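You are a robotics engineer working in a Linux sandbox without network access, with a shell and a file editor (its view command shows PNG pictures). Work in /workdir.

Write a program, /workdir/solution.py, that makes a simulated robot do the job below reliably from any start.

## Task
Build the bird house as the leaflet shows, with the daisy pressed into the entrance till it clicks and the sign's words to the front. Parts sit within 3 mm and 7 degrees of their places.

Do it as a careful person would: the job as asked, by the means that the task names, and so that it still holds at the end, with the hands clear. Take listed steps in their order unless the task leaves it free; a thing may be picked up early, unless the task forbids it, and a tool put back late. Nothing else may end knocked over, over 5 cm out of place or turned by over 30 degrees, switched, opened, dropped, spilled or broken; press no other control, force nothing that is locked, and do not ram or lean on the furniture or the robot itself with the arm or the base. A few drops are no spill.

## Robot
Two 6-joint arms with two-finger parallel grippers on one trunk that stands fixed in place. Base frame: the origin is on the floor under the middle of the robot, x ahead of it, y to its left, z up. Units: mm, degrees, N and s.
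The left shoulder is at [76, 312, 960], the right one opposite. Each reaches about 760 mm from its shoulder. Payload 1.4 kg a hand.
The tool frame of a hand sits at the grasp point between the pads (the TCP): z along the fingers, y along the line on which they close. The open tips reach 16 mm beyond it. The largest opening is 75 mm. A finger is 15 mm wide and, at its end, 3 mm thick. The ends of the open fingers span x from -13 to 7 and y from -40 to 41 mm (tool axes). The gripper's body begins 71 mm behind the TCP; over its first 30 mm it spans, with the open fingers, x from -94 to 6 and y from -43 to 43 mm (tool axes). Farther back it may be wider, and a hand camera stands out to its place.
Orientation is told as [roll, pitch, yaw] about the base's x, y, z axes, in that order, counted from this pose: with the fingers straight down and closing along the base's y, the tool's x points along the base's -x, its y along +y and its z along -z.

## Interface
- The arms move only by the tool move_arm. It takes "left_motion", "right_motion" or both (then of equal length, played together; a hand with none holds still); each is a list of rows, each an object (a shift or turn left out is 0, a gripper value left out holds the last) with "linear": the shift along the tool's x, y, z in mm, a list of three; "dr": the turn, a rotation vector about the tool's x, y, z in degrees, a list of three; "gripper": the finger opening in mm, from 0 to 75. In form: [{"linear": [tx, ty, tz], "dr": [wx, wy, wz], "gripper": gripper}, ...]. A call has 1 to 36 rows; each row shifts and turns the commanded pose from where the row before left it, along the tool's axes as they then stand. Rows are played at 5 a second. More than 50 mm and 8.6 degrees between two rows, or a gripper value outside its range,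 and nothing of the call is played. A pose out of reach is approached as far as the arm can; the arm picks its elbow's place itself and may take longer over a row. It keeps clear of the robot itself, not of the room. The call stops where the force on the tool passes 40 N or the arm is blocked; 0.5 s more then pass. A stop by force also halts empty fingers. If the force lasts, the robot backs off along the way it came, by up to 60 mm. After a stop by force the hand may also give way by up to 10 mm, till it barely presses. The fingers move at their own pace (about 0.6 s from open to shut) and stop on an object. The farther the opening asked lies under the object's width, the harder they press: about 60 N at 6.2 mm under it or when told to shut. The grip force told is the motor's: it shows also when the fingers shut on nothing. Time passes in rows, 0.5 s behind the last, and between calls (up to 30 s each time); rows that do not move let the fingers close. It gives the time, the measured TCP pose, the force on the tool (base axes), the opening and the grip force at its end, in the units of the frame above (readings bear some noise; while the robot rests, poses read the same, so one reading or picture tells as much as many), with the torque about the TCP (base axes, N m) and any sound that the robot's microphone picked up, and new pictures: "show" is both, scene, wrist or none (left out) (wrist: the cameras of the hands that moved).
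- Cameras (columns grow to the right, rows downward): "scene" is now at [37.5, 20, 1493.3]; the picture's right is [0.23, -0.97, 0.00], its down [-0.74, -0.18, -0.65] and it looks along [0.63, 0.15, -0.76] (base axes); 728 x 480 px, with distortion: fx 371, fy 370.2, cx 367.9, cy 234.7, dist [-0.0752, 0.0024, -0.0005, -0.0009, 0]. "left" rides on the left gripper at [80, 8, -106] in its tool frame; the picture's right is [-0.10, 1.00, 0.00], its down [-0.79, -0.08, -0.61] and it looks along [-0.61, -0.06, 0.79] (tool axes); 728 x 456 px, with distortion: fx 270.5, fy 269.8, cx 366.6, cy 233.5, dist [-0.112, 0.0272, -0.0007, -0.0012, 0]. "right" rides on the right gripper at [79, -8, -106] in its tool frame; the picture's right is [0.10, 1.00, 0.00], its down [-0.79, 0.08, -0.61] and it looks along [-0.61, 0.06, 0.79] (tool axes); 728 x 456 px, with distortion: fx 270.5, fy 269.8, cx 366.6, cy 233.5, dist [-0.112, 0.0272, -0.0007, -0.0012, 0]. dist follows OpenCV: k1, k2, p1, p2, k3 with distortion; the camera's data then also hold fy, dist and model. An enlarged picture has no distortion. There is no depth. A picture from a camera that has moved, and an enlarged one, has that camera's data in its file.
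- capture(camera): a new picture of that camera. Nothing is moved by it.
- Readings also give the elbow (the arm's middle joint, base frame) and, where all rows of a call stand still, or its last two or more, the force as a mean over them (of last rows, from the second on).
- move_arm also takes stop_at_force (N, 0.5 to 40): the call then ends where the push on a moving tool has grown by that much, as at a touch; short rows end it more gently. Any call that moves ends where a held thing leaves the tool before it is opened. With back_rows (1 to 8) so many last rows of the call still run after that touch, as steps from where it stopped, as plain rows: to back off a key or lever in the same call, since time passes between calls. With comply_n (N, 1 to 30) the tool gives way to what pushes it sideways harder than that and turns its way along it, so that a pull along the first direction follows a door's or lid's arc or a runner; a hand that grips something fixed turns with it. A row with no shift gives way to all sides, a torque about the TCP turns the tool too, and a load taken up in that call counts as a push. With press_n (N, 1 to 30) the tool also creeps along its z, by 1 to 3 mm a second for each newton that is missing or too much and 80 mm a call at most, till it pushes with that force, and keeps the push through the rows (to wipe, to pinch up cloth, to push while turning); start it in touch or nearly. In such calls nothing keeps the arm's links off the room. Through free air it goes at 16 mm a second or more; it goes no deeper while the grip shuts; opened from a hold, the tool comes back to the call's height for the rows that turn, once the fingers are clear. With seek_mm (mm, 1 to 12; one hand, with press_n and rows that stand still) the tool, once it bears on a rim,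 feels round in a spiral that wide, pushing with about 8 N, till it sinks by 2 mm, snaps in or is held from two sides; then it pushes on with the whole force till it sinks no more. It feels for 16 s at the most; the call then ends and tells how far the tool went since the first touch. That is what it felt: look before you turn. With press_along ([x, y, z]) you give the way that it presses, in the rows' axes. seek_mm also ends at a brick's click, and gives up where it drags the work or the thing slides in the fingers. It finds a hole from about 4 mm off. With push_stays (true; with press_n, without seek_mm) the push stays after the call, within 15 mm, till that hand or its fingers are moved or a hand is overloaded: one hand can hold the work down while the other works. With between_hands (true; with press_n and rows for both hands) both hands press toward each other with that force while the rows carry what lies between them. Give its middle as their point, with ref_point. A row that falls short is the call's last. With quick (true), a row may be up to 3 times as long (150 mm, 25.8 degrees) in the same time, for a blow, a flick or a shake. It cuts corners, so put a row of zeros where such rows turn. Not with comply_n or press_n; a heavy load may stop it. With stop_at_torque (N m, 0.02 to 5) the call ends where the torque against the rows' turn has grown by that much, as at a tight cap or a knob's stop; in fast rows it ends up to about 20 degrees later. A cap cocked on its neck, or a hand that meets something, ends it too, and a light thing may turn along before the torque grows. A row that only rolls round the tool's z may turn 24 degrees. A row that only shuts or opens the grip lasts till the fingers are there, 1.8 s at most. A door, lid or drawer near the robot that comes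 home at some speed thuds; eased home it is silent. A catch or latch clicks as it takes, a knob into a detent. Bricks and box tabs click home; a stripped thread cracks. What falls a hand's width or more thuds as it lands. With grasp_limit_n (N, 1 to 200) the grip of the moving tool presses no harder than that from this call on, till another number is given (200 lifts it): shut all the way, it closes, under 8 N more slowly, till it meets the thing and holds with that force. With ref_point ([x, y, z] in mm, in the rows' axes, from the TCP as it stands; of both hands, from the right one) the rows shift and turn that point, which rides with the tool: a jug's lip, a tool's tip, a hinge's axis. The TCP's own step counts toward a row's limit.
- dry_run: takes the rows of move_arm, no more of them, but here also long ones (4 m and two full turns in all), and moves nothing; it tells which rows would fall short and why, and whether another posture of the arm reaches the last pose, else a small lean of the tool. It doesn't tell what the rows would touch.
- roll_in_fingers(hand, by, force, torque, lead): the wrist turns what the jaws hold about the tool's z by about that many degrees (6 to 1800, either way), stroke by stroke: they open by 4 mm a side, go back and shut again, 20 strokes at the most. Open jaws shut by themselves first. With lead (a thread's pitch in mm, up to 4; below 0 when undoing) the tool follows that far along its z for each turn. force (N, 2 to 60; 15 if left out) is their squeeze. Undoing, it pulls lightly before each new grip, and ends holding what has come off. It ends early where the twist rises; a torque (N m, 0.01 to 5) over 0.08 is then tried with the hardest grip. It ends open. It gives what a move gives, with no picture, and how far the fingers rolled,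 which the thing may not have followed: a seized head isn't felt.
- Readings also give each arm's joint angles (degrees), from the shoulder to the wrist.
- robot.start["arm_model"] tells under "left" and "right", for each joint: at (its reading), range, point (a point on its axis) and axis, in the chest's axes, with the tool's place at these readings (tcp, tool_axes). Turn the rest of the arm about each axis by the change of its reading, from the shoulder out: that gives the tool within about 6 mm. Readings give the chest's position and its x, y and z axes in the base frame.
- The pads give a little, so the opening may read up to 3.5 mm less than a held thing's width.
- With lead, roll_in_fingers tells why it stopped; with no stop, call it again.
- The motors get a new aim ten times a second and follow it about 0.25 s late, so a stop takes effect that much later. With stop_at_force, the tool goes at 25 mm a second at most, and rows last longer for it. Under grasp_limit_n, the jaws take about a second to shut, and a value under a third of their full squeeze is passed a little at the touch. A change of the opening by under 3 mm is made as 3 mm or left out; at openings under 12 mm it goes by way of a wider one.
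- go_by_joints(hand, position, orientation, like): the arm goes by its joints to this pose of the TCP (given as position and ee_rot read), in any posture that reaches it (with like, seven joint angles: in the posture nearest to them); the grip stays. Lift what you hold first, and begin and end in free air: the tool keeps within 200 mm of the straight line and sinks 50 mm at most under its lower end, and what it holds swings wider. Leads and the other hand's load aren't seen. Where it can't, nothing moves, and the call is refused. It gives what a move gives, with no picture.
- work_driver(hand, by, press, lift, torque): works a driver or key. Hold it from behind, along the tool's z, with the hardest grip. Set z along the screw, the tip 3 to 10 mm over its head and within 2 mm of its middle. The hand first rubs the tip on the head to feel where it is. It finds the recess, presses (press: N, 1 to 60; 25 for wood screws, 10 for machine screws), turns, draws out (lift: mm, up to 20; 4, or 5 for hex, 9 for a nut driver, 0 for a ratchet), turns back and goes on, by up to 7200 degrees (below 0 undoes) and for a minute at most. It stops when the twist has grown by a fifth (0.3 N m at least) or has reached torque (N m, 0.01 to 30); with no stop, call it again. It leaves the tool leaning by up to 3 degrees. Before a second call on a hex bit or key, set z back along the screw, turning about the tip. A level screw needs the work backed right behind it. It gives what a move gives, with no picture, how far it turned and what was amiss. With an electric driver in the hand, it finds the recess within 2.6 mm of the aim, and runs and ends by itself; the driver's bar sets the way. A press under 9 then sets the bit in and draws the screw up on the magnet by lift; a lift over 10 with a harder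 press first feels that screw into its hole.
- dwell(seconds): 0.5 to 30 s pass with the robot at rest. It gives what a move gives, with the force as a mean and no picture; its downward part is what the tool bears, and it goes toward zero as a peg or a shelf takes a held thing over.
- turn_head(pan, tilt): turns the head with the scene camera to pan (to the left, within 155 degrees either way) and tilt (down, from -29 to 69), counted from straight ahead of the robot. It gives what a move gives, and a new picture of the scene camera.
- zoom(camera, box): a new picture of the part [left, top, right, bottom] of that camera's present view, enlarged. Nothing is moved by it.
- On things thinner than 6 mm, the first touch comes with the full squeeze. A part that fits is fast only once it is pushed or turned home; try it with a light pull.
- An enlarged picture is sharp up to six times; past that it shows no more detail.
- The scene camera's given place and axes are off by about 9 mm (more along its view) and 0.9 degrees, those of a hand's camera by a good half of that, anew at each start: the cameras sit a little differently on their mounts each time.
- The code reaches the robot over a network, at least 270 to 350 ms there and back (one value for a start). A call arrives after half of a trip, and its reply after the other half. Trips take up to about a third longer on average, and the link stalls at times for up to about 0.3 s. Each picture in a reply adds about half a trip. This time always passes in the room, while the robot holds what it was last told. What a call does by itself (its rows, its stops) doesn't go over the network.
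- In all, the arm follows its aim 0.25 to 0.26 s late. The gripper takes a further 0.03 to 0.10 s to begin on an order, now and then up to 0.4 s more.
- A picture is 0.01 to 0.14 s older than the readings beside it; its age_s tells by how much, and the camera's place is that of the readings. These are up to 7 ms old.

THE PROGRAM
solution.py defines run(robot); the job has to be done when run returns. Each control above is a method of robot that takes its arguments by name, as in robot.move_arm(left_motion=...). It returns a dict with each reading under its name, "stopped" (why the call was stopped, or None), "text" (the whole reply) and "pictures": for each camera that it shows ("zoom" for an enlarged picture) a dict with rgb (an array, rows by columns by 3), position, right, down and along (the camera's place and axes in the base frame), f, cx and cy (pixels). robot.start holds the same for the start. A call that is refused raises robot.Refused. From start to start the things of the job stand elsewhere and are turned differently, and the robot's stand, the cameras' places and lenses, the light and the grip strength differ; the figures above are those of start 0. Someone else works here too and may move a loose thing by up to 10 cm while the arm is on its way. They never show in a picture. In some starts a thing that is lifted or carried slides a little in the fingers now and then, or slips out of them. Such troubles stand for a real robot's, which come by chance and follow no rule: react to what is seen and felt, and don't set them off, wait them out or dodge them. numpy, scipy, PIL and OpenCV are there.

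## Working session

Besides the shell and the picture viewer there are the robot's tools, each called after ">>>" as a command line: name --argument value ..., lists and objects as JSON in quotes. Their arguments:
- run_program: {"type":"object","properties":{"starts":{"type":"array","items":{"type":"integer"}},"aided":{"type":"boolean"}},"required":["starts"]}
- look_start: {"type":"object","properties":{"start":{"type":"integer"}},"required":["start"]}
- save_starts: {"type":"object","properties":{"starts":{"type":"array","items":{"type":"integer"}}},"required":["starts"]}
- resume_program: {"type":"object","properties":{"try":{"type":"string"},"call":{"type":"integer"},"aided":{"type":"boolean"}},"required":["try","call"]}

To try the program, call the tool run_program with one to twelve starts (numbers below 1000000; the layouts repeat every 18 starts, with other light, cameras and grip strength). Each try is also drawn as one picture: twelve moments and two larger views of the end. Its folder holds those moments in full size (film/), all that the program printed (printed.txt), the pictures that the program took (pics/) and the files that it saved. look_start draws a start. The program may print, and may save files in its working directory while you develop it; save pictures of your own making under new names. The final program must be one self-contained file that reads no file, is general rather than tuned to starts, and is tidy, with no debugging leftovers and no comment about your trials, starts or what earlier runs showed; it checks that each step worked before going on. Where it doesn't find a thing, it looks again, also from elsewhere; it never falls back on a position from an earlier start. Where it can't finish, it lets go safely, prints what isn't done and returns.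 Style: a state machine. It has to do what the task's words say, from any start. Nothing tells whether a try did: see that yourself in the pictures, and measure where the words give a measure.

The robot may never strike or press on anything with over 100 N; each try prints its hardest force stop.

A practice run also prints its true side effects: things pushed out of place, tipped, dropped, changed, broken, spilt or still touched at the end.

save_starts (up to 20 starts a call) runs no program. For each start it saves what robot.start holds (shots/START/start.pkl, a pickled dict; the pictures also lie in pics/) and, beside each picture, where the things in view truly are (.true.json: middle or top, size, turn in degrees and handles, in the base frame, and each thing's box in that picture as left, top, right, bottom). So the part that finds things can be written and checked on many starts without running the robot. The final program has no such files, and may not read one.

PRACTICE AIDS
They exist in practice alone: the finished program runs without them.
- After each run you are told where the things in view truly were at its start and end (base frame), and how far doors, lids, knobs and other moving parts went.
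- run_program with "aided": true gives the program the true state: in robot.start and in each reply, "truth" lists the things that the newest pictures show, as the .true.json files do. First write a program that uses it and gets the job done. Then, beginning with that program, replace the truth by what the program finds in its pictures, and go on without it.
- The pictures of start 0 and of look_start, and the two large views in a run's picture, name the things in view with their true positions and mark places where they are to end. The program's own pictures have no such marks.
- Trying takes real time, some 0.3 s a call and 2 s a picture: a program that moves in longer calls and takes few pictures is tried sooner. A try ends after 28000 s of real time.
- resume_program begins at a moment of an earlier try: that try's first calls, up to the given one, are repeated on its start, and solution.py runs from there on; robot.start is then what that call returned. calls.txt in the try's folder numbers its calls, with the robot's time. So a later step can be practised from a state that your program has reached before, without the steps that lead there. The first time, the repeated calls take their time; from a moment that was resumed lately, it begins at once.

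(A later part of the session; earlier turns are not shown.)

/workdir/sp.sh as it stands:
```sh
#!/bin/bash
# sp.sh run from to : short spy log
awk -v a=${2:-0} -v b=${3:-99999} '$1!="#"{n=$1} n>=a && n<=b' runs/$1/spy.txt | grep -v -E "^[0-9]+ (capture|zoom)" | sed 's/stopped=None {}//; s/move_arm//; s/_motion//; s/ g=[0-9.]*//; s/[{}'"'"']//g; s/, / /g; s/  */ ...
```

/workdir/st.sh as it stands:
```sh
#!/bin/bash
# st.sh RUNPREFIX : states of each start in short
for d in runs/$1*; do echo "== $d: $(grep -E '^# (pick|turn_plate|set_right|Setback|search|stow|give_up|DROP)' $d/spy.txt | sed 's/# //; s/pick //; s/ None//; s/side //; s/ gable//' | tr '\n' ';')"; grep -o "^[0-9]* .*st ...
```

```bash
cd /workdir && cat src/f_scene.py
```

```text
# ---------------------------------------------------------------- what stands where

MAP_STEP, MAP_LEVEL = 3.0, 753.0
MAP_CORNER = np.array([130.0, -720.0])
MAP = np.stack(np.meshgrid(np.arange(MAP_CORNER[0], 860, MAP_STEP), np.arange(MAP_CORNER[1], 720, MAP_STEP),
                           [MAP_LEVEL]), -1)[:, :, 0]
BASES = {"plate": PLATE, **BOARDS}
SURE = 0.47  # the share of its edges that has to show for a thing to count as seen
TOLERANCE = 2.7


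def nearest_twin(kind, pose, wanted):
    return min((pose @ twin for twin in kind.twins), key=lambda twin: norm(rotvec(inv(twin) @ wanted)))


def seated(kind, slot, seat):
    """Whether a part is in its slot. What sways is set right afterwards, so it may be farther off."""
    middle = shift(kind.shape.middle)
    miss = offset(nearest_twin(kind, slot, seat) @ middle, seat @ middle)
    return norm(miss[:3] / ((4.5, 12, 4) if kind in CROWN else TOLERANCE)) < 1 and norm(miss[3:]) < 6.3


class Chart:
    """A view laid flat on the table, in which things are looked for by their colour and size."""

    def __init__(self, view):
        self.eye = view.pose[:3, 3]
        points = apply(inv(view.pose), MAP)
        pixels = view.pixels(points)
        self.shown = view.inside(pixels) & (points[..., 2] > 0.5 * norm(points))
        self.tones = np.log(view.sample(view.soft(0.8), pixels)) @ TONES
        tones = self.tones[self.shown]
        self.table = np.median(tones[tones[:, 0] >= np.median(tones[:, 0])], 0)

    def likeness(self, colour):
        away = norm(self.tones[..., 1:] - self.table[1:] - colour) / (0.04 + 0.4 * norm(colour))
        return np.float32(np.exp(-away ** 2) * self.shown)

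    def changes(self, other):
        return np.float32(np.clip(norm(cv2.GaussianBlur(self.tones - other.tones, (0, 0), 0.8)) / 0.05 - 1, 0, 1))

    def outlines(self, shape, pose):
        """The chart's polygons that a shape covers."""
        found = []
        for solid in shape.solids:
            rays = apply(pose, solid.edges()[:, 0]) - self.eye
            flat = self.eye[:2] + rays[:, :2] * ((MAP_LEVEL - self.eye[2]) / np.minimum(rays[:, 2:], -20))
            found.append(cv2.convexHull(np.float32((flat - MAP_CORNER) / MAP_STEP))[:, 0])
        return found

    def mask(self, things, size=MAP.shape[:2], corner=0):
        mask = np.zeros(size, np.float32)
        for shape, pose in things:
            for outline in self.outlines(shape, pose):
                cv2.fillConvexPoly(mask, np.int32((outline - corner) * 16), 1.0, shift=4)
        return mask

    def likely(self, likeness, shape, poses, places=4):
        """Shifts each pose to where its shape covers most of the likeness. Gives the best ones, place by place."""
        found = []
        for pose in poses:
            points = np.concatenate(self.outlines(shape, pose))
            corner = np.floor(points.min(0)) - 5
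            stamp = self.mask([(shape, pose)], np.int32(points.max(0) - corner + 6)[::-1], corner)
            rim = cv2.dilate(stamp, np.ones((7, 7))) - stamp
            scores = cv2.filter2D(likeness, -1, stamp / stamp.sum() - 0.7 * rim / rim.sum(), anchor=(0, 0),
                                  borderType=cv2.BORDER_CONSTANT)
            scale = MAP_STEP * (self.eye[2] - apply(pose, shape.middle)[2]) / (self.eye[2] - MAP_LEVEL)
            for _ in range(places):
                _, score, _, cell = cv2.minMaxLoc(scores)
                cv2.circle(scores, cell, 15, -1.0, -1)
                found.append((score, shift(*(cell - corner) * scale, 0) @ pose))
        groups = []
        for score, pose in sorted(found, key=lambda pair: -pair[0]):
            near = [g for g in groups if norm(apply(g[0], shape.middle) - apply(pose, shape.middle)) < 40]
            if near:
                near[0].append(pose)
            elif score > 0.08 and len(groups) < places:
                groups.append([pose])
        return groups


class Part:
    """A part of the kit. Once built in, it has a step of the leaflet and a seat on the plate.

    A loose one has a pose, if that is known, and the shift out that frees it; last is where it was last seen.
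    """

    def __init__(self, kind):
        self.kind, self.pose, self.step, self.seat = kind, None, None, None
        self.out, self.held, self.last = Z * RISE, False, None

    def lose(self, last):
        self.pose, self.step, self.out, self.held, self.last = None, None, Z * RISE, False, last


class Place:
    """Where a part can be put: a slot on a base, with the step of the leaflet that this does, if any."""

    def __init__(self, scene, base, slot, sink, step=None, guides=(), cost=0.0):
        self.base, self.slot, self.sink, self.step, self.guides, self.cost = base, slot, sink, step, guides, cost
        self.pose = scene.bases[base] @ slot
        self.out = self.pose[:3, 2] * (sink + HOVER) if sink else Z * RISE


class Scene:
    """The plate, the boards and the parts, as the head's camera shows them."""

    def __init__(self, link):
        self.link, self.bases, self.parts = link, {}, [Part(step.kind) for step in STEPS]
        self.mounting, self.pans, self.view, self.chart = np.eye(4), [0, 18, -18], None, None
        self.origin = np.zeros(3)  # where the robot stands, in the frame of the head's camera

    @property
    def middle(self):
        return (self.bases["left"][:3, 3] + self.bases["right"][:3, 3]) / 2

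    @property
    def scenery(self):
        return SCENERY, shift(*self.middle[:2], 0)

    @property
    def stand(self):
        return STAND, shift(self.origin)

    def built(self, step):
        return next((part for part in self.parts if part.step == step), None)

    def pose_of(self, part, plate=None):
        return part.pose if part.step is None else (self.bases["plate"] if plate is None else plate) @ part.seat

    def standing(self, *but):
        return [part for part in self.parts if part not in but and not part.held and self.pose_of(part) is not None]

    def cover(self, *but, plate=None):
        """What may hide things from a camera."""
        return ([(part.kind.shape, self.pose_of(part, plate)) for part in self.standing(*but)]
                + [(BASES[name], plate if name == "plate" and plate is not None else pose)
                   for name, pose in self.bases.items() if name not in but])

    def obstacles(self, *but):
        return ([TABLE, self.stand, self.scenery]
                + [(BASES[name], pose) for name, pose in self.bases.items() if name not in but]
                + [(part.kind.solid, self.pose_of(part)) for part in self.standing(*but)])

    def house(self, *but):
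        """The built-in parts as one shape on the plate."""
        return Shape([solid.moved(part.seat) for part in self.standing(*but) if part.step is not None
                      for solid in part.kind.shape.solids])

    def nearest_base(self, point):
        return min(self.bases, key=lambda name: BASES[name].distance(self.bases[name], [point])[0])

    def ground(self, point):
        """The height of the plate, board or table under a point."""
        return max([TABLE_TOP] + [pose[2, 3] for name, pose in self.bases.items()
                                  if BASES[name].solids[0].holds(apply(inv(pose), [point])[:, :2])[0]])

    def grounded(self, kind, pose, eye):
        """The pose, shifted along the line of sight till the part rests on what is under it."""
        points = apply(pose, kind.shape.points)
        lowest = points[:, 2].min()
        foot = points[points[:, 2] < lowest + 1].mean(0)
        return shift((eye - foot) * (self.ground(foot) - lowest) / (eye - foot)[2]) @ pose

    def close_view(self, shape, pose, margin=10):
        view = self.link.enlarge("scene", self.view, apply(inv(self.view.pose) @ pose, shape.points), margin)
        view.pose = self.view.pose
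        return view

    def survey(self):
        """Brings all places up to date; the arms have to be out of the way."""
        first, before = not self.bases, self.chart
        self.view = View(self.link.call("turn_head", pan=self.pans[0], tilt=52)["pictures"]["scene"])
        self.view.pose = self.view.pose @ self.mounting
        if first:
            self.gauge()
        self.find_bases(Chart(self.view), 6.0 if first else 0.3)
        if first:
            self.level()
        self.chart = Chart(self.view)
        changes = None if before is None else self.chart.changes(before)
        for part in self.standing():
            if part.step is None and changes is not None:
                mask = self.chart.mask([(part.kind.solid, part.pose)])
                if (changes * mask).sum() > 0.1 * mask.sum():
                    self.confirm(part)
        self.find_in_holders()
        for part in self.missing():
            self.find_in_slot(part) or self.hunt(part, self.chart, changes, self.close_view)
        self.inspect(changes)

    def missing(self):
        return [part for part in self.parts if self.pose_of(part) is None and not part.held]

    def inspect(self, changes):
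        """Makes sure that the built-in parts are in their seats; one that shows elsewhere is loose again."""
        built = [part for part in self.standing() if part.step is not None and part.kind is not A_DAISY]
        view = built and self.close_view(self.house(), self.bases["plate"], 12)
        for part in built:
            pose, step, seen = self.pose_of(part), part.step, self.measure(part, view)
            if seen.support < 0.4 and seen.shown > 20:
                part.lose(pose)
                if not (self.find_in_slot(part) or self.hunt(part, self.chart, changes, self.close_view)):
                    part.step = step

    def measure(self, part, view):
        """Sights a built-in part. If it has swayed or leans, that is its seat from now on."""
        kind, pose, cover = part.kind, self.pose_of(part), self.cover(part)
        slot = nearest_twin(kind, self.slot(part.step).pose, pose)
        seen = other = locate([view], kind.shape, pose, np.array(kind.wobble) * 2, None, cover, pose)
        if kind in CROWN:
            other = locate([view], kind.shape, slot, (4, 4, 0.3, 1, 1.5, 3), ((6, 0.5), (12, 0.5), *[None] * 4),
                           cover, slot)
        elif kind is A_POST and seen.support < 0.8 and seen.shown > 20:
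            other = locate([view], kind.shape, slot, (1, 1, 1, 4, 4, 4), (None, None, None, (6, 0.5), (6, 0.5), None),
                           cover, slot)
        if other.support > max(0.55, seen.support + (-0.1 if kind in CROWN else 0.12)):
            part.seat = inv(self.bases["plate"]) @ other.pose
            return other
        return seen

    def askew(self, strictness):
        """The built-in parts that have to be set right, each with the motion that does it."""
        plate, found = self.bases.get("plate"), []
        crown = [part for part in self.standing() if part.step is not None and part.kind in CROWN]
        sways = [STEPS[part.step].slot[:2, 3] - part.seat[:2, 3] for part in crown]
        if self.built(ROOF_STEP) and norm(sways).max() > strictness:
            found.append((self.built(ROOF_STEP), plate @ shift(*np.mean(sways, 0), 0) @ inv(plate)))
        for post in filter(None, map(self.built, range(len(POST_HOLES)))):
            slot = nearest_twin(A_POST, STEPS[post.step].slot, post.seat)
            if not seated(A_POST, slot, post.seat):
                found.append((post, plate @ slot @ inv(plate @ post.seat)))
        return found

    def find_bases(self, chart, height_spread):
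        spread, bases = (8, 8, height_spread, height_spread / 6, height_spread / 6, 5), dict(self.bases)
        for name, shape in BASES.items():
            cover = [(part.kind.shape, self.pose_of(part)) for part in self.standing()] + [self.stand]
            for guesses in self.base_guesses(chart, name, bases):
                view = self.close_view(shape, guesses[0], 20) if name == "plate" else self.view
                best = locate([view], shape, guesses, spread, across(view, guesses, 12, 1.5, 6, 1.5), cover)
                if best.support > SURE:
                    bases[name] = standing(*best.pose[:2, 3], guesses[0][2, 3], yaw_of(best.pose))
                    break
            else:
                self.pans.append(self.pans.pop(0))
                raise Trouble(f"the {name if name == 'plate' else name + ' board'} is not to be seen")
        self.bases = bases

    @staticmethod
    def base_guesses(chart, name, bases):
        if name in bases:
            yield [bases[name]]
        if name == "plate":
            poses = [standing(450, 0, PLATE_TOP, yaw) for yaw in range(0, 180, 6)]
            for group in chart.likely(chart.likeness(LAWN), PLATE, poses, 2):
                yield [group[0], group[0] @ turn(Z * 180)]
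        else:
            side = 1 if name == "left" else -1
            likeness = chart.likeness(BROWN) * np.float32(side * (MAP[..., 1] - bases["plate"][1, 3]) > 0)
            poses = [standing(450, 300 * side, BOARD_TOP, yaw) for yaw in range(-120, -59, 3)]
            for group in chart.likely(likeness, BOARD, poses, 2):
                yield group[:1]

    def remount(self, motion):
        """Takes in that the camera is so far from where it is told to be."""
        pose = motion @ self.view.pose
        self.mounting, self.view.pose = self.mounting @ inv(self.view.pose) @ pose, pose

    def gauge(self):
        """Corrects the camera's height by the size at which it shows the plate."""
        for poses in self.base_guesses(Chart(self.view), "plate", {}):
            view, sight = self.close_view(PLATE, poses[0], 20), (self.view.pose - poses[0])[:3, 3]
            guesses = [shift(sight * share) @ pose for pose in poses for share in np.linspace(-0.06, 0.06, 7)]
            seen = locate([view], PLATE, guesses, (8, 8, 8, 1.3, 1.3, 5), across(view, poses, 12, 1.5, 6, 1.5),
                          [self.stand])
            if seen.support > SURE:
                self.remount(shift(0, 0, PLATE_TOP - seen.pose[2, 3]))
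                return

    def level(self):
        """Corrects the camera's height and lean, so that the plate and the boards lie on the table."""
        names = list(self.bases)
        views = [self.close_view(BASES[name], self.bases[name]) for name in names]

        def tilted(v):
            return about(self.middle, nudge(np.r_[0, 0, v[:3], 0]))

        def moved(v, k):
            return self.bases[names[k]] @ standing(v[3 + 3 * k], v[4 + 3 * k], 0, v[5 + 3 * k])

        items = [(view, BASES[name], lambda v, k=k: tilted(v) @ moved(v, k), [self.stand])
                 for k, name in enumerate(names) for view in (self.view, views[k])]
        fit = Fit(items[::2], [10, 1, 1] + [10, 10, 2] * 3).refine((10, 7, 5, 3))
        fit.items = Fit(items, fit.spread).items
        fit.refine((5, 3, 2, 2))
        self.remount(inv(tilted(fit.value)))
        self.bases = {name: moved(fit.value, k) for k, name in enumerate(names)}

    def sight(self, part, view, guesses, lean=0.5, doubt=1.0):
        return locate([view], part.kind.shape, guesses, (5 * doubt, 5 * doubt, lean + 0.5, lean, lean, 8),
                      across(view, guesses, 7 * doubt, 1, 9, 3), self.cover(part))

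    def confirm(self, part):
        seen = self.sight(part, self.close_view(part.kind.shape, part.pose), part.pose)
        if seen.support > SURE:
            part.pose = seen.pose
        else:
            part.lose(part.pose)

    def home(self):
        """Where the plate is best built on: between the boards, facing the robot, within easy reach of both arms."""
        x, y = np.clip(self.origin[:2] + (430, 30), self.middle[:2] - (85, 28), self.middle[:2] + (85, 28))
        return standing(x, y, PLATE_TOP, -90)

    def astray(self):
        """How far the plate is from home, in multiples of what does not matter."""
        return np.abs(offset(self.home(), self.bases["plate"]) / (12, 12, 9, 9, 9, 6)).max()

    def way_home(self):
        """The plate's poses on its way home; it makes wide turns midway between the boards."""
        plate, home, (x, y, _) = self.bases["plate"], self.home(), self.middle
        swing, path = wrap(yaw_of(home) - yaw_of(plate)), [plate]

        def slide(place):
            way = (place - path[-1][:3, 3]) * (1, 1, 0)
            path.extend([shift(way * share) @ path[-1] for share in np.linspace(0, 1, 1 + round(norm(way) / 12))[1:]])

        if abs(swing) > 30:
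            slide(np.array([np.clip(home[0, 3], x - 50, x + 40), y, 0]))
        path += [path[-1] @ turn(Z * swing * share) for share in np.linspace(0, 1, 1 + round(abs(swing) / 5))[1:]]
        slide(home[:3, 3])
        return path

    def open_steps(self):
        return [step for step in range(len(STEPS)) if self.built(step) is None]

    def slot(self, step):
        kind, slot, guides = STEPS[step]
        return Place(self, "plate", slot, kind.sink, step, guides)

    def holders(self, kind, *but):
        """The places in those of a kind's holders that hold no part."""
        places = [Place(self, side, shift(place), size[2] if kind.sink > 50 else kind.sink)
                  for side in BOARDS for other, place, size in HOLDERS[side] if other is kind]
        return [place for place in places if self.vacant(place, *but)]

    def vacant(self, place, *but):
        return all(norm((place.pose - self.pose_of(part))[:3, 3]) > 10 for part in self.standing(*but))

    def sockets(self, part, goal):
        """Where a part can be stood up on its way to its goal: holders, and the open slots of its kind."""
        kind = part.kind
        slots = [self.slot(step) for step in self.open_steps() if STEPS[step].kind is kind]
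        slots = [slot for slot in slots if kind is A_BIRD or not slot.guides and slot.step != goal.step]
        return [Place(self, place.base, place.slot @ turn(Z * yaw), place.sink, None, place.guides, 2)
                for place in self.holders(kind, part) + slots if self.vacant(place, part)
                for yaw in range(0, 360 // len(kind.twins), 45 if kind is A_BIRD else 180)]

    def busy_spots(self):
        """Where the next step needs room: at its slot, and where the parts for it are or were last seen."""
        step = self.open_steps()[0]
        poses = [part.last if part.pose is None else part.pose for part in self.parts
                 if part.kind is STEPS[step].kind and part.step is None]
        return np.array([pose[:3, 3] for pose in [self.slot(step).pose, *poses] if pose is not None])

    def rests(self, part):
        """Where a part can be laid down: near the plate if it is needed next, and else out of the way."""
        kind, places = part.kind, []
        needed = kind is STEPS[self.open_steps()[0]].kind
        spots, liking = (self.bases["plate"][None, :3, 3], -0.03) if needed else (self.busy_spots(), 0.3)
        for name, rest, yaw in itertools.product(BASES if needed else BOARDS, kind.rests, range(0, 360, 45)):
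            if kind in (A_POST, A_BIRD) and rest[2, 2] > 0.9:
                continue
            base, (top, *holders) = self.bases[name], BASES[name].solids
            room = Room(self.obstacles(part, name) + [(holder, base) for holder in map(hull, holders)])
            slots = np.array([standing(x, y, 0, yaw) @ rest for x, y in grid((110, 27.5), (110, 27.5))])
            inside = (np.abs(placed(kind.balls, slots)[..., :2]) < top.outline.max(0) - 5).all((1, 2))
            outlines = placed(kind.balls, base @ slots) * (1, 1, 0, 0)
            low, high = (room.gap(outlines + (0, 0, base[2, 3] + z, radius)) for z, radius in ((10, 0), (70, 20)))
            away = norm((base @ slots)[:, None, :2, 3] - spots[:, :2]).min(1)
            merit = np.where(inside & (low > 8), low + high / 2 + liking * away, -np.inf)
            if np.isfinite(merit.max()):
                places.append(Place(self, name, slots[merit.argmax()], 0, cost=4 if needed else 12 - merit.max() / 12))
        return places

    def find_in_holders(self):
        guessed = []
        for part in self.missing():
            for place in self.holders(part.kind)[:1]:
                part.pose = place.pose
                guessed.append(part)
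        for part in guessed:
            guesses = [part.pose @ turn(Z * yaw) for yaw in ((0, 90, 180, 270) if part.kind is A_BIRD else (0,))]
            best = self.sight(part, self.close_view(part.kind.shape, part.pose), guesses)
            part.pose = best.pose if best.support > SURE else None

    def find_in_slot(self, part):
        """Looks for a part in the open slot at which it was last seen. Tells whether it is there, seated or not."""
        kind = part.kind
        for place in map(self.slot, self.open_steps() if part.last is not None else ()):
            if STEPS[place.step].kind is kind and norm((place.pose - part.last)[:3, 3]) < 25:
                guesses = [place.pose @ nudge((0, 0, height, x, y, 0)) for height in {0, min(kind.sink, 11), kind.sink}
                           for x, y in grid((12, 12), (12, 12))]
                view = self.close_view(kind.shape, place.pose, 14)
                seen = locate([view], kind.shape, place.pose, np.array(kind.wobble) * 2, None, self.cover(part))
                if seen.support < 0.6:
                    seen = self.sight(part, view, guesses, 6)
                if seen.support > SURE:
                    self.settle(part, place, inv(self.bases["plate"]) @ seen.pose)
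                    return True
        return False

    def settle(self, part, place, seat):
        """Notes where a part stands on a base. It is built in if it sits right, but the daisy only by its click."""
        part.pose, part.out = self.bases[place.base] @ seat, place.out
        if place.step is not None and part.kind is not A_DAISY and seated(part.kind, place.slot, seat):
            part.step, part.seat = place.step, seat

    def hunt(self, part, chart, changes, close_view):
        """Looks for a part everywhere, in all the ways in which it can lie. Tells whether it is found."""
        kind = part.kind
        side = "left" if any(holder[0] is kind for holder in HOLDERS["left"]) else "right"
        near = self.bases[side][:2, 3] if part.last is None else part.last[:2, 3]
        poses = [standing(*near, MAP_LEVEL, yaw) @ rest for rest in kind.rests
                 for yaw in range(0, 360 // len(kind.twins) if abs(rest[2, 2]) > 0.9 else 360, 15)]
        free = 1 - chart.mask([(p.kind.solid, self.pose_of(p)) for p in self.standing()] + [self.scenery])
        free *= np.abs(MAP[..., 1] - self.middle[1]) < 580
        likeness, best = chart.likeness(kind.colour) * free, Sighting(None, SURE, 0)
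        enough = 0.55 if part.last is None else 0.8
        for likeness in ([] if changes is None else [(likeness + 0.3 * free) * changes]) + [likeness]:
            for group in chart.likely(likeness, kind.patch, poses):
                if best.support < enough:
                    guesses = [self.grounded(kind, pose, chart.eye) for pose in group[:48]]
                    view = close_view(kind.shape, guesses[0], 14)
                    best = better(best, self.sight_loose(part, view, guesses, enough), 0)
        part.pose = best.pose
        return best.pose is not None

    def sight_loose(self, part, view, guesses, enough):
        """Fits a part that rests flat or, if that does not fit well enough, propped up on something."""
        kind, eye = part.kind, view.pose[:3, 3]
        flat = self.grounded(kind, self.sight(part, view, guesses, 0.3).pose, eye)
        seen = better(self.sight(part, view, flat, 0.3), self.sight(part, view, guesses, 4))
        if 0.25 < seen.support < enough:
            seen = better(seen, self.sight(part, view, guesses, 2, 2.5))
            for pose, yaw in ((flat, 0), (seen.pose, 0), (seen.pose, 180)):
                leans = [about(apply(pose, kind.patch.middle), turn(lean) @ turn(Z * yaw)) @ pose
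                         for lean in grid((20, 10), (20, 10), None)]
                guesses = [self.grounded(kind, lean, eye) for lean in leans]
                seen = better(seen, self.sight(part, view, guesses, 4, 1.8), 0.03)
        return seen
```

```bash
cd /workdir && cat src/c_parts.py; ./st.sh 038 2>/dev/null | head -5; ls runs | tail -15
```

```text
# ---------------------------------------------------------------- the kit
# Each part has x to its right and y to its back, and its origin where it bears on what carries it.

def mirrored(half):
    """A whole outline from its right half, which is listed from the bottom up."""
    return list(half) + [(-x, z) for x, z in half[::-1] if x]


def peg(width, thick, length, taper=0.8):
    return slab(mirrored([(width / 2 - taper, -length), (width / 2, 2.5 - length), (width / 2, 0)]), thick)


def on_faces(outline, thick):
    return [mark(outline, side * thick / 2, UPRIGHT) for side in (-1, 1)]


POST_HOLES = [(42, 64), (-42, 64), (42, -20), (-42, -20)]
PLATE = Shape([block(200, 160, -16, 0)],
              [mark(rectangle(13, 13, x, y), 0) for x, y in POST_HOLES]
              + [mark(rectangle(41, 5, x, -68), 0) for x in (-60, 60)] + [mark(rectangle(9, 5, -73.5, -46), 0)]
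              + [mark(oval(24, 13, x, y, 20), 0) for x, y in ((2, -38), (-2, -54), (2, -70))])

POST_SIDE = np.array([(10, -10, 0), (10, -2.6, 0), (5.7, -2.6, 0), (5.7, 2.6, 0), (10, 2.6, 0)])
POST = Shape([Prism(np.concatenate([apply(turn(Z * 90 * k), POST_SIDE)[:, :2] for k in range(4)]), 0, 100),
              peg(12, 12, 11)], (), 2.5)
WALL = Shape([slab(mirrored([(34, 0), (35.5, 3), (35.5, 97), (34, 100)]), 4)], (), 2.5)
GABLE_OUTLINE = mirrored([(34, 0), (35.5, 3), (35.5, 119), (0, 154)])
GABLE = Shape([slab(GABLE_OUTLINE, 4)], (), 2.5)
ENTRANCE_HEIGHT = 84
ENTRANCE = Shape([slab(GABLE_OUTLINE, 4)],
                 [rim for size in (25, 28, 39) for rim in on_faces(oval(size, size, 0, ENTRANCE_HEIGHT), 4)], 2.5)
PICKET = np.array(mirrored([(5, 0), (5, 33), (0, 40)]))
FENCE = Shape([slab(PICKET + (x, 0), 5) for x in (-24, -8, 8, 24)]
              + [block(64, 4, low, low + 7) for low in (0, 20)] + [peg(40, 4, 11)], (), 1.5)
SIGN = Shape([peg(8, 4, 11.5), block(15, 11, 0, 4), block(12, 4, 4, 46), slab(oval(48, 32, 0, 60), 6)], (), 1.5)
BIRD = Shape([Prism(oval(4, 4, corners=16), -11.5, -10), Prism(oval(6, 6, corners=16), -10, 0),
              Prism(oval(12, 12, corners=16), 0, 3.6, fillet=0.3), slab(oval(30, 22, 0, 13.9), 14, fillet=2),
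              slab(oval(14, 14, 11.4, 26.7), 12, fillet=1.2),
              slab([(17.5, 24.1), (25.5, 26.5), (17.5, 29.3)], 4, fillet=0.3),
              slab([(-12.4, 12.9), (-7.4, 20.1), (-23.2, 31.3), (-28.3, 24.1)], 6, fillet=0.8)],
             on_faces(oval(2.4, 2.4, 12.9, 28.6, 8), 12), 1.2)
PETAL = oval(16, 12.4, 19.3, 0, 16)
DAISY = Shape([Prism(ring(24, 17), -9, 0), Prism(ring(30, 17), 0, 15)]
              + [Prism(PETAL, 0, 3, turn(Z * 45 * k)) for k in range(8)], (), 1.5)
ROOF_SLOPE = [(0, 0), (66, -66), (69.5, -62.5), (3.5, 3.5)]
ROOF = Shape([slab(ROOF_SLOPE, 120), slab([(-x, z) for x, z in ROOF_SLOPE[::-1]], 120), block(14, 122, 2, 26),
              block(12, 78, -17.5, -4)], [mark(rectangle(6.7, 6.7), 26)])

BOARD = Shape([block(280, 300, -6, 0)], (), 6)
TABLE_TOP, BOARD_TOP, PLATE_TOP = 750.0, 756.0, 766.0

# Colours, as the two contrasts of View.tones less those of the table.
LAWN, BROWN, GREEN, WHITE = (0.47, 0.17), (-0.39, 0.32), (0.2, 0.14), (0.03, -0.09)
PINK, BLUE, YELLOW = (-0.3, 0.0), (0.6, -0.5), (-0.22, 0.8)


@dataclasses.dataclass(eq=False)
class Grasp:
    """The hand's pose in a part's frame, and the part's width between the fingers; low ones touch the table."""
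    hand: np.ndarray
    width: float
    tilt: float = 0.0
    cost: float = 0.0
    low: bool = False

    def shortfall(self, sink):
        """How far short of home the part has to be let go, because the fingers would meet its guides."""
        tips = apply(self.hand, [(-6, 0, 16), (6, 0, 16)])[:, 2].min()
        return max(0.0, sink + 3 - tips) if self.width > 66 else 0.0


def grasps(point, closing, width, depth=6.0, cost=0.0, turns=(0, 180), tilts=range(-120, 121, 10)):
    """Ways for the hand to hold a point of a part, at many tilts; closing is the heading of the closing line."""
    return [Grasp(tool_pose(point, closing - 90 + flip, tilt) @ shift(0, 0, -depth), width, tilt, cost)
            for flip in turns for tilt in tilts]


def tip_grasps(point, width, thick, cost, turns=(0, 180), spare=1.7):
    """Ways to hold a lying part across its width with the fingers' corners, which stay so far above its lower face."""
    found = []
    for flip, side, slant in itertools.product(turns, (-1, 1), range(-50, 51, 10)):
        tilt, down = side * (90 - slant), apply(turn(Z * (flip - 90)), side * X)
        hand = tool_pose(point, flip - 90, tilt) @ shift(side * 3.5 * np.sign(slant), 0, -13.5)
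        lowest = ((apply(hand, [(-6, 0, 16), (6, 0, 16)]) - point) @ down).max()
        found.append(Grasp(shift(down * (thick / 2 - spare - lowest)) @ hand, width, tilt, cost, spare < 2))
    return found


def grasps_along(heights, width, thick, turns=(0, 180), spare=1.7):
    return [grasp for z in heights for grasp in tip_grasps((0, 0, z), width, thick, 5 + spare / 7, turns, spare)]


def ranked(holds, tilt, leeway=30):
    """The grasps, with a cost for straying from a tilt, best first."""
    return sorted((dataclasses.replace(g, cost=g.cost + (abs(g.tilt - tilt) / leeway) ** 1.5) for g in holds),
                  key=lambda g: g.cost)


def hull(*solids):
    return Shape(solids, (), 9)


def lying(height, middle, sides=(90, -90)):
    """A part's poses on its faces, about the point of the table under its middle."""
    return [shift(0, 0, height) @ turn(X * side) @ shift(0, 0, -middle) for side in sides]


class Kind:
    """A kind of part.

    shape, solid: its look and its rough solid. patch: the piece of it that has the colour.
    twins: in how many turns about its z it is the same. rests: its poses on a flat top.
    mouth: its points that first meet its place, sink mm before it is home. slack: how far these may be off in x and y.
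    wobble: how far it may sit off its place (mm and degrees). push: the most force with which it is put in.
    holds: its grasps. tilt: the hand's tilt that suits it best. rolls: whether it may roll between the fingers.
    rough: more grasps, by which it can be got out of an awkward spot where it lies.
    """

    def __init__(self, name, shape, solid, colour, twins, rests, mouth, sink, slack, wobble, holds, tilt=25,
                 patch=None, rolls=False, push=8, rough=()):
        self.rolls, self.push, self.rough = rolls, push, list(rough)
        self.name, self.shape, self.solid, self.colour, self.rests = name, shape, solid, colour, rests
        self.mouth, self.sink, self.slack, self.wobble = np.array(mouth, float), sink, np.array(slack), wobble
        self.twins = [turn(Z * 360 * k / twins) for k in range(twins)]
        self.grasps = ranked(holds, tilt)
        self.balls = np.c_[solid.points, np.zeros(len(solid.points))]
        self.patch = solid if patch is None else hull(*shape.solids[patch])


PEG_WOBBLE, PANEL_WOBBLE = (0.5, 0.5, 0.5, 1, 1, 3), (0.8, 0.6, 0.5, 1, 0.8, 1)
PANEL_MOUTH = [(-34, 0, 0), (34, 0, 0)]
GABLE_SOLID = hull(slab(mirrored([(35.5, 0), (35.5, 119), (0, 154)]), 4))


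def gable_grasps(turns):
    return (grasps((0, 0, 112), 0, 71, 9, 0, turns) + grasps((0, 0, 126), 90, 4, 6, 4, turns)
            + grasps((0, 0, 112), 90, 4, 6, 4.2, turns) + tip_grasps((0, 0, 112), 71, 4, 4, turns))


A_POST = Kind("post", POST, hull(block(20, 20, 0, 100), block(12, 12, -11, 0)), WHITE, 4,
              lying(10, 50, (90,)) + [shift(0, 0, 11)], [(0, 0, -11)], 11, (0.5, 0.5), PEG_WOBBLE,
              grasps((0, 0, 80), 90, 20, 3, turns=(0,)) + grasps((0, 0, 80), 90, 20, 11, 2, (0,)),
              rough=[g for spare in (4, 14) for g in grasps_along(range(8, 95, 14), 20, 20, (0,), spare)])
A_WALL = Kind("side wall", WALL, hull(block(71, 4, 0, 100)), GREEN, 2,
              lying(2, 50, (90,)), PANEL_MOUTH, 100, (1.3, 0.45), PANEL_WOBBLE,
              grasps((0, 0, 90), 0, 71, 9, 0, (0,), range(-60, 61, 5)) + grasps((0, 0, 82), 90, 4, 6, 4, (0,))
              + grasps((0, 0, 89), 90, 4, 6, 4.4, (0,)) + grasps((-12, 0, 87), 90, 4, 6, 4.8)
              + tip_grasps((0, 0, 85), 71, 4, 4, (0,)), push=4, rough=grasps_along(range(10, 95, 14), 71, 4, (0,)))
A_GABLE = Kind("plain gable", GABLE, GABLE_SOLID, GREEN, 2,
               lying(2, 70, (90,)), PANEL_MOUTH, 100, (1.3, 0.45), PANEL_WOBBLE, gable_grasps((0,)), push=4,
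               rough=grasps_along(range(10, 110, 14), 71, 4, (0,)))
AN_ENTRANCE = Kind("entrance gable", ENTRANCE, GABLE_SOLID, GREEN, 1,
                   lying(2, 70), PANEL_MOUTH, 100, (1.3, 0.45), PANEL_WOBBLE, gable_grasps((0, 180)), push=4,
                   rough=grasps_along(range(10, 110, 14), 71, 4))
A_DAISY = Kind("daisy", DAISY, hull(Prism(oval(24, 24, corners=8), -9, 0), Prism(oval(55, 55, corners=12), 0, 2),
                                    Prism(oval(30, 30, corners=24), 0, 15)), YELLOW, 8,
               [shift(0, 0, 9), shift(0, 0, 15) @ turn(X * 180)], [(0, 0, -9)], 9, (0.5, 0.5), PEG_WOBBLE,
               [g for closing in (0, 15, 30) for g in grasps((0, 0, 9.7), closing, 30, 12, turns=(0,))], 0,
               slice(1, 2), True)
A_SIGN = Kind("sign", SIGN, hull(block(8, 4, -11.5, 0), block(15, 11, 0, 4), block(12, 4, 4, 46),
                                 slab(oval(48, 32, 0, 60, 12), 6)), PINK, 1,
              lying(4.3, 35), [(0, 0, -11.5)], 11.5, (0.7, 0.4), PEG_WOBBLE,
              grasps((0, 0, 60), 90, 6, 6, 1) + grasps((-12, 0, 63), 90, 6, 6, 1.2) + grasps((0, 0, 60), 0, 48, 5)
              + tip_grasps((0, 0, 60), 48, 6, 4), patch=slice(3, 4), rough=grasps_along((16, 30), 12, 7))
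A_FENCE = Kind("fence", FENCE, hull(block(64, 5, 0, 27), block(58, 5, 27, 40), block(40, 4, -11, 0)), WHITE, 2,
               lying(2.5, 15, (90,)), [(-19, 0, -11), (19, 0, -11)], 11, (0.7, 0.4), (0.5, 0.5, 0.5, 2, 0.5, 1),
               grasps((0, 0, 24), 90, 5, 6, 0.5, (0,)) + grasps((0, 0, 23.5), 0, 64, 7, 0, (0,), range(-60, 61, 5))
               + [g for x in (12, 22) for g in grasps((x, 0, 26), 90, 5, 8, 0.5 + x / 40)]
               + tip_grasps((0, 0, 23.5), 64, 5, 4, (0,)), rough=grasps_along((3.5,), 64, 5, (0,)))
A_ROOF = Kind("roof", ROOF, hull(*ROOF.solids), WHITE, 2,
              [shift(0, 0, 66)], [(0, -39, -17.5), (0, 39, -17.5)], 17.5, (2.0, 0.7), (1, 1, 1, 1.5, 2, 1.5),
              grasps((0, 0, 13), 0, 14, 11, turns=(0,)), push=0)
A_BIRD = Kind("bird", BIRD, hull(block(6, 6, -11, 0), block(12, 12, 0, 4), slab(oval(30, 21, 0, 14, 8), 14),
                                 block(14, 12, 20, 34, 12), block(53, 6, 22, 30, -1)), BLUE, 1,
              [shift(0, 0, 11.5)] + lying(7, 14), [(0, 0, -11.5)], 11.5, (0.5, 0.5), (0.5, 0.5, 0.5, 2, 2, 4),
              grasps((0, 0, 15), 90, 14, 8) + grasps((0, 0, 17), 90, 14, 8, 0.5, tilts=(-55, -45, -35, 35, 45, 55))
              + grasps((-1.2, 0, 25.5), 0, 53, 7, 1.0) + tip_grasps((-1.2, 0, 25.5), 53, 14, 2),
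              patch=slice(3, 7), rolls=True, push=0)
PANELS = (A_WALL, A_GABLE, AN_ENTRANCE)
CROWN = (A_ROOF, A_BIRD)  # these sway along the ridge with the loose gables that carry them

# Grasps of parts that are built in: to steady the gable, and to set the roof or a post right.
STEADYING = ranked(grasps((0, 0, 131), 90, 4), 70, 15)
RIGHTING = {A_ROOF: ranked(grasps((0, -38, 15), 0, 14, 11), 25), A_POST: A_POST.grasps}

# The leaflet's steps: each part, its place on the plate, and the earlier steps whose parts guide it there.
Step = collections.namedtuple("Step", "kind slot guides")
STEPS = [Step(A_POST, shift(x, y, 0), ()) for x, y in POST_HOLES] + [
    Step(A_WALL, standing(42, 22, 0, 90), (2, 0)), Step(A_WALL, standing(-42, 22, 0, 90), (3, 1)),
    Step(A_GABLE, shift(0, 64, 0), (1, 0)), Step(AN_ENTRANCE, shift(0, -20, 0), (3, 2)),
    Step(A_DAISY, shift(0, -22, ENTRANCE_HEIGHT) @ UPRIGHT, (7,)), Step(A_SIGN, shift(-73.5, -46, 0), ()),
    Step(A_FENCE, shift(-60, -68, 0), ()), Step(A_FENCE, shift(60, -68, 0), ()),
    Step(A_ROOF, shift(0, 22, 154), (7, 6)), Step(A_BIRD, shift(0, 22, 180), (12,))]
ROOF_STEP = 12

# The holders on the two boards: the part that each carries, its place, its hole's width and depth, and its height.
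HOLDERS = {"left": [(A_POST, (x, -110, 12), (13, 13, 12)) for x in (105, 35, -35, -105)]
           + [(A_WALL, (x, -20, 0), (73, 5, 20)) for x in (65, -65)]
           + [(A_GABLE, (-65, 90, 0), (73, 5, 20)), (AN_ENTRANCE, (65, 90, 0), (73, 5, 20))],
           "right": [(A_SIGN, (95, -30, 12), (9, 5, 12)), (A_BIRD, (100, 85, 12), (6.4, 6.4, 12))]
           + [(A_FENCE, (x, -110, 12), (41, 5, 12)) for x in (-85, 15)]}


def holder(place, size):
    (x, y, _), (w, d, h) = place, size
    return Shape([block(w + 12, d + 12, 0, h, x, y)],
                 [mark(rectangle(w, d, x, y), h), mark(rectangle(w + 12.2, d + 12.2, x, y), 0.1)], 1.5)


def board(holders):
    shapes = [holder(place, size) for _, place, size in holders]
    return Shape(BOARD.solids + [shape.solids[0] for shape in shapes], sum((shape.marks for shape in shapes), []), 5)


BOARDS = {side: board(holders) for side, holders in HOLDERS.items()}
== runs/038_start143: post 3 L20/20;turn_plate post;post 0 L20/20;post 1 L20/20;post 2 L20/30;wall 4 L71/35;wall 5 L71/35;plain 6 L71/40;entrance 7 L71/30;daisy 8 R30/-20;sign 9 R48/50;fence R5/30;fence 10 R64/40;fence 11 R5/30;roof 12 R14/40;set_right roof;bird 13 R53/40;
493:snap 
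== runs/038_start144: post 3 L20/20;turn_plate post;post 0 L20/30;post 1 L20/20;post 2 L20/30;wall 4 L71/35;wall 5 L71/35;plain 6 L71/40;entrance 7 L71/30;daisy 8 R30/-10;sign 9 R48/50;fence 10 R64/40;fence 11 R64/35;roof 12 R14/40;bird 13 R53/40;
479:snap 
== runs/038_start145: post 3 L20/20;turn_plate post;set_right post;post 0 L20/20;post 1 L20/20;post 2 L20/30;wall 4 L71/35;wall 5 L71/30;plain 6 L71/30;entrance 7 L71/30;daisy 8 R30/-10;sign 9 R48/50;fence 10 R64/-20;fence 11 R5/30;roof 12 R14/40;bird R53/-40;bird 13 R14/40;
036_start141
036_start142
037_start139
038_start143
038_start144
038_start145
038_start146
038_start147
038_start148
038_start149
038_start150
038_start151
038_start152
038_start153
038_start154
```

```bash
cd /workdir && ./st.sh 038_start150; ./st.sh 038_start151; ./st.sh 038_start153; grep -n -i "setback\|Not done" runs/038_start15[013]/printed.txt | head -30; cat /tmp/a0 /tmp/a1 | cut -c1-260
```

```text
== runs/038_start150: post 3 L20/20;turn_plate post;post 0 L20/20;post 1 L20/20;post 2 L20/30;wall 4 L71/30;wall 5 L71/25;plain 6 L71/30;entrance 7 L71/30;daisy 8 R30/-20;sign 9 R6/20;fence R5/30;fence 10 R64/40;fence 11 R5/30;roof 12 R14/40;set_right roof;bird 13 R53/40;
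746:snap 
== runs/038_start151: post 3 L20/30;turn_plate post;post 0 L20/40;post 1 L20/30;post 2 L20/30;wall 4 L71/45;wall 5 L71/40;plain 6 L71/40;entrance 7 L71/40;daisy 8 R30/-20;sign 9 R48/50;fence 10 R64/35;fence 11 R64/35;search fence;roof 12 R14/30;Setback: the roof is not where it was.;roof 12 R14/40;set_right roof;bird R14/40;bird 13 R53/30;set_right bird;
536:snap 
== runs/038_start153: post 3 L20/30;turn_plate post;post 0 L20/30;post 1 L20/20;post 2 L20/30;wall 4 L71/40;wall 5 L71/35;plain 6 L71/40;entrance 7 L71/40;daisy 8 R30/-20;sign 9 R48/50;fence 10 R64/40;fence 11 R64/35;roof 12 R14/40;Setback: the roof is not where it was.;roof 12 R14/30;set_right roof;bird 13 R14/40;
472:snap 
runs/038_start151/printed.txt:1:Setback: the roof is not where it was.
runs/038_start153/printed.txt:1:Setback: the roof is not where it was.
```

```bash
cd /workdir && head -c 2500 runs/038_start150/vision.txt | cut -c1-200; echo; ./sp.sh 038_start150 0 140 170 | head -40; ls runs/038_start150
```

```text
4 plate sup=0.98 n=227 d=[-0.2  -0.47 -4.62 -0.54  0.94  2.37] at=[381.4 -36.3 761.4] yaw=14.4 up=1.00
5 plate sup=0.98 n=227 d=[-0.04 -0.58 -0.4  -0.49  0.87  2.39] at=[381.5 -36.3 765.6] yaw=14.4 up=1.00
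5 left sup=0.65 n=417 d=[-0.63 -0.34 -2.51 -0.28 -0.63  0.47] at=[338.6 279.6 753.5] yaw=-86.5 up=1.00
5 right sup=0.52 n=213 d=[ -4.45 -10.63   3.66   0.46  -0.62   0.33] at=[ 319.4 -304.5  759.7] yaw=-89.7 up=1.00
9 post sup=0.79 n=123 d=[ 0.32 -0.24 -0.25 -0.04  0.22  0.24] at=[235.  167.6 767.7] yaw=-86.3 up=1.00
10 post sup=0.80 n=134 d=[ 0.35 -0.13 -0.16  0.02  0.16 -0.5 ] at=[230.9 237.5 767.8] yaw=-87.0 up=1.00
11 post sup=0.84 n=122 d=[ 0.44 -0.06 -0.18 -0.02  0.04 -0.12] at=[226.8 307.3 767.8] yaw=-86.7 up=1.00
12 post sup=0.82 n=122 d=[ 0.33 -0.09 -0.17 -0.06  0.05 -0.8 ] at=[222.5 377.2 767.8] yaw=-87.3 up=1.00
13 side wall sup=0.91 n=48 d=[ 0.25 -0.13 -0.08 -0.08  0.09 -0.07] at=[322.6 213.1 755.9] yaw=-86.6 up=1.00
14 side wall sup=0.95 n=45 d=[ 0.1  -0.19 -0.07 -0.18  0.07 -0.05] at=[314.6 343.  755.9] yaw=-86.6 up=1.00
15 plain gable sup=0.86 n=58 d=[ 0.43 -0.46 -0.06 -0.26  0.   -0.18] at=[424.2 349.3 755.9] yaw=-86.7 up=1.00
16 entrance gable sup=0.91 n=173 d=[ 0.41 -0.62 -0.22 -0.25  0.06 -0.02] at=[431.9 219.5 755.8] yaw=-86.6 up=1.00
17 sign sup=0.31 n=172 d=[-6.85  4.35 -0.14  0.16 -0.08  5.89] at=[ 291.1 -392.2  767.9] yaw=-84.5 up=1.00
18 fence sup=0.28 n=212 d=[ 2.36 -5.37 -0.02  0.05 -0.07  0.31] at=[ 202.5 -220.8  768. ] yaw=-90.1 up=1.00
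19 fence sup=0.26 n=213 d=[-1.5   4.95  0.05 -0.1  -0.04 -0.21] at=[ 212.2 -317.   768.1] yaw=-90.6 up=1.00
20 bird sup=0.29 n=126 d=[-0.57  6.45 -0.13 -0.06  0.03  6.54] at=[ 395.2 -405.3  767.9] yaw=96.2 up=1.00
21 daisy sup=0.72 n=393 d=[-0.16  2.14 -0.53 -0.04  0.12  5.14] at=[ 181.  -400.3  764.5] yaw=20.1 up=1.00
21 daisy sup=0.73 n=394 d=[-0.01 -0.28 -0.49 -0.02  0.08 -0.03] at=[ 181.  -400.3  764.5] yaw=20.1 up=1.00
21 daisy sup=0.75 n=394 d=[ 0.16 -0.39 -4.84 -0.41  0.14  5.19] at=[ 182.  -402.7  760.2] yaw=20.2 up=1.00
22 sign sup=0.23 n=142 d=[ 2.01  0.1   6.76 -0.    2.43  0.  ] at=[ 291.3 -402.9  761.6] yaw=47.4 up=0.00
22 sign sup=0.23 n=143 d=[ 0.09 -0.01  0.31 -0.01 -0.24  0.  ] at=[ 291.6 -403.1  761.5] yaw=47.2 up=0.00
22 sign sup=0.26 n=151 d=[-2.37 -1.87  5.33  0.91 -2.22 -0.39] at=[ 290.6 -401.6  763.4] yaw=-132.8 up=0.02
23 sign sup=0.09 n=188 d=[ 2.54  0.08 -0.11  0.    0.56  0.  ] at=[576.3 571.5 755.4] yaw=-120.6 up=0.00
23 sign sup=0.10 n=191 d=[ 2.76  0.03 -0.46  0.0

# survey None None
1 left: 10 t=2.7 p=[195.4 525.6 1017.7] r=[0.0 -4.9 54.6] f=[-0.4 -0.9 -0.1] gap=75.1 
2 right: 11 t=5.8 p=[194.9 -524.7 1018.0] r=[-0.3 -5.4 -55.1] f=[-0.2 1.6 -0.9] gap=75.1 
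3 turn_head pan: 0 tilt: 52 t=7.3 p=[195.3 -524.7 1019.0] r=[-0.2 -5.1 -55.0] f=[-0.4 0.9 -0.7] gap=75.1 
# take_bearings None None
36 left: 36 t=69.9 p=[384.8 146.7 968.9] r=[0.2 -10.7 -26.1] f=[-0.5 0.8 0.7] gap=75.1 
37 left: 9 t=72.5 p=[324.3 26.1 951.2] r=[-0.2 -11.9 -46.2] f=[-3.4 5.3 -1.6] gap=75.1 
38 left: 1 t=74.0 p=[324.0 26.1 951.4] r=[-0.2 -11.9 -46.1] f=[-0.4 0.5 0.2] gap=19.7 
40 left: 1 t=76.0 p=[324.1 26.0 951.4] r=[-0.2 -11.9 -46.1] f=[-0.9 0.4 0.4] gap=75.1 
43 left: 7 t=80.2 p=[390.7 31.5 932.4] r=[5.2 -9.8 -87.5] f=[-6.0 4.4 -2.7] gap=75.1 
45 left: 12 t=84.7 p=[303.9 -23.7 921.7] r=[0.7 -22.3 -16.8] f=[0.3 -1.1 -1.0] gap=75.1 
47 left: 28 t=92.2 p=[340.8 365.3 962.4] r=[5.6 -8.1 -80.6] f=[-1.1 1.3 -0.2] gap=75.1 
49 left: 24 t=100.2 p=[319.6 210.8 959.2] r=[-2.7 -12.8 60.4] f=[2.8 0.2 1.2] gap=75.1 
51 left: 33 t=109.0 p=[195.3 525.7 1019.6] r=[0.4 -4.8 55.1] f=[-0.7 -1.3 -1.5] gap=75.1 
# take_bearings None None
52 right: 36 t=117.2 p=[350.6 -163.1 961.7] r=[0.1 -10.6 25.8] f=[-3.8 -2.4 -1.4] gap=75.1 
53 right: 6 t=119.2 p=[316.7 -91.7 954.0] r=[0.0 -12.0 39.2] f=[0.8 -0.5 1.0] gap=75.1 
54 right: 1 t=120.7 p=[316.7 -91.9 954.1] r=[0.0 -12.0 39.2] f=[0.0 0.4 0.5] gap=20.1 
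56 right: 1 t=122.8 p=[316.7 -91.8 954.0] r=[0.0 -12.0 39.2] f=[0.4 -1.5 0.4] gap=74.8 
59 right: 7 t=127.0 p=[377.7 -102.0 925.2] r=[2.5 -7.3 76.0] f=[-1.2 -1.0 0.3] gap=74.8 
61 right: 12 t=131.4 p=[302.4 -40.4 914.5] r=[-1.0 -14.4 7.1] f=[1.9 0.9 0.7] gap=74.8 
63 right: 26 t=138.6 p=[308.9 -364.7 957.7] r=[2.5 -11.5 70.3] f=[1.5 0.6 0.8] gap=74.8 
65 right: 24 t=146.1 p=[312.8 -218.6 957.6] r=[-2.6 -8.1 -68.5] f=[-1.7 -0.4 -0.8] gap=74.8 
67 right: 31 t=155.0 p=[194.6 -524.9 1019.8] r=[-0.5 -5.0 -55.2] f=[0.1 1.4 -1.0] gap=74.8 
# survey None None
68 turn_head pan: 0 tilt: 52 t=156.4 p=[194.7 -524.9 1019.9] r=[-0.5 -5.0 -55.2] f=[0.4 0.8 -2.0] gap=74.8 
# choose None None
# plan_righting None None
# pick post 3 L20/20
85 left: 36 t=197.5 p=[271.1 204.5 906.5] r=[5.1 -18.7 -81.6] f=[0.8 0.1 -0.4] gap=34.3 
86 left: 3 t=199.2 p=[253.8 179.6 897.0] r=[6.6 -19.9 -93.2] f=[-1.6 -0.3 -0.4] gap=34.3 
89 left: 3 t=201.9 p=[256.0 170.0 880.6] r=[7.0 -20.2 -93.8] f=[0.4 0.0 -0.1] gap=34.3 
90 left: 6 t=204.0 p=[257.5 161.9 855.3] r=[7.0 -19.9 -93.9] f=[-0.4 0.8 -0.2] gap=34.3 
91 left: 1 t=205.2 p=[257.4 161.8 854.3] r=[7.0 -20.0 -93.9] f=[0.6 -0.1 0.8] gap=19.4 
92 left: 6 t=207.4 p=[255.6 163.4 886.3] r=[6.6 -19.8 -93.8] f=[-0.5 0.1 -0.7] gap=19.4 
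# steady post 3 L20/20
# carry post 3 L20/20
93 left: 22 t=212.7 p=[365.2 -71.8 913.5] r=[6.5 -22.9 -82.8] f=[-2.1 2.7 -1.3] gap=19.4 
# mouth [[-2.7 -0.5 44.5]] rot [-0.7 -0.2 0. ] lag [-2.1 1.4 0.8]
# insert post 3 L20/20
calls.txt
film
film.png
log.pkl
pics
printed.txt
solution.py
spy.txt
states.pkl
vision.txt
```

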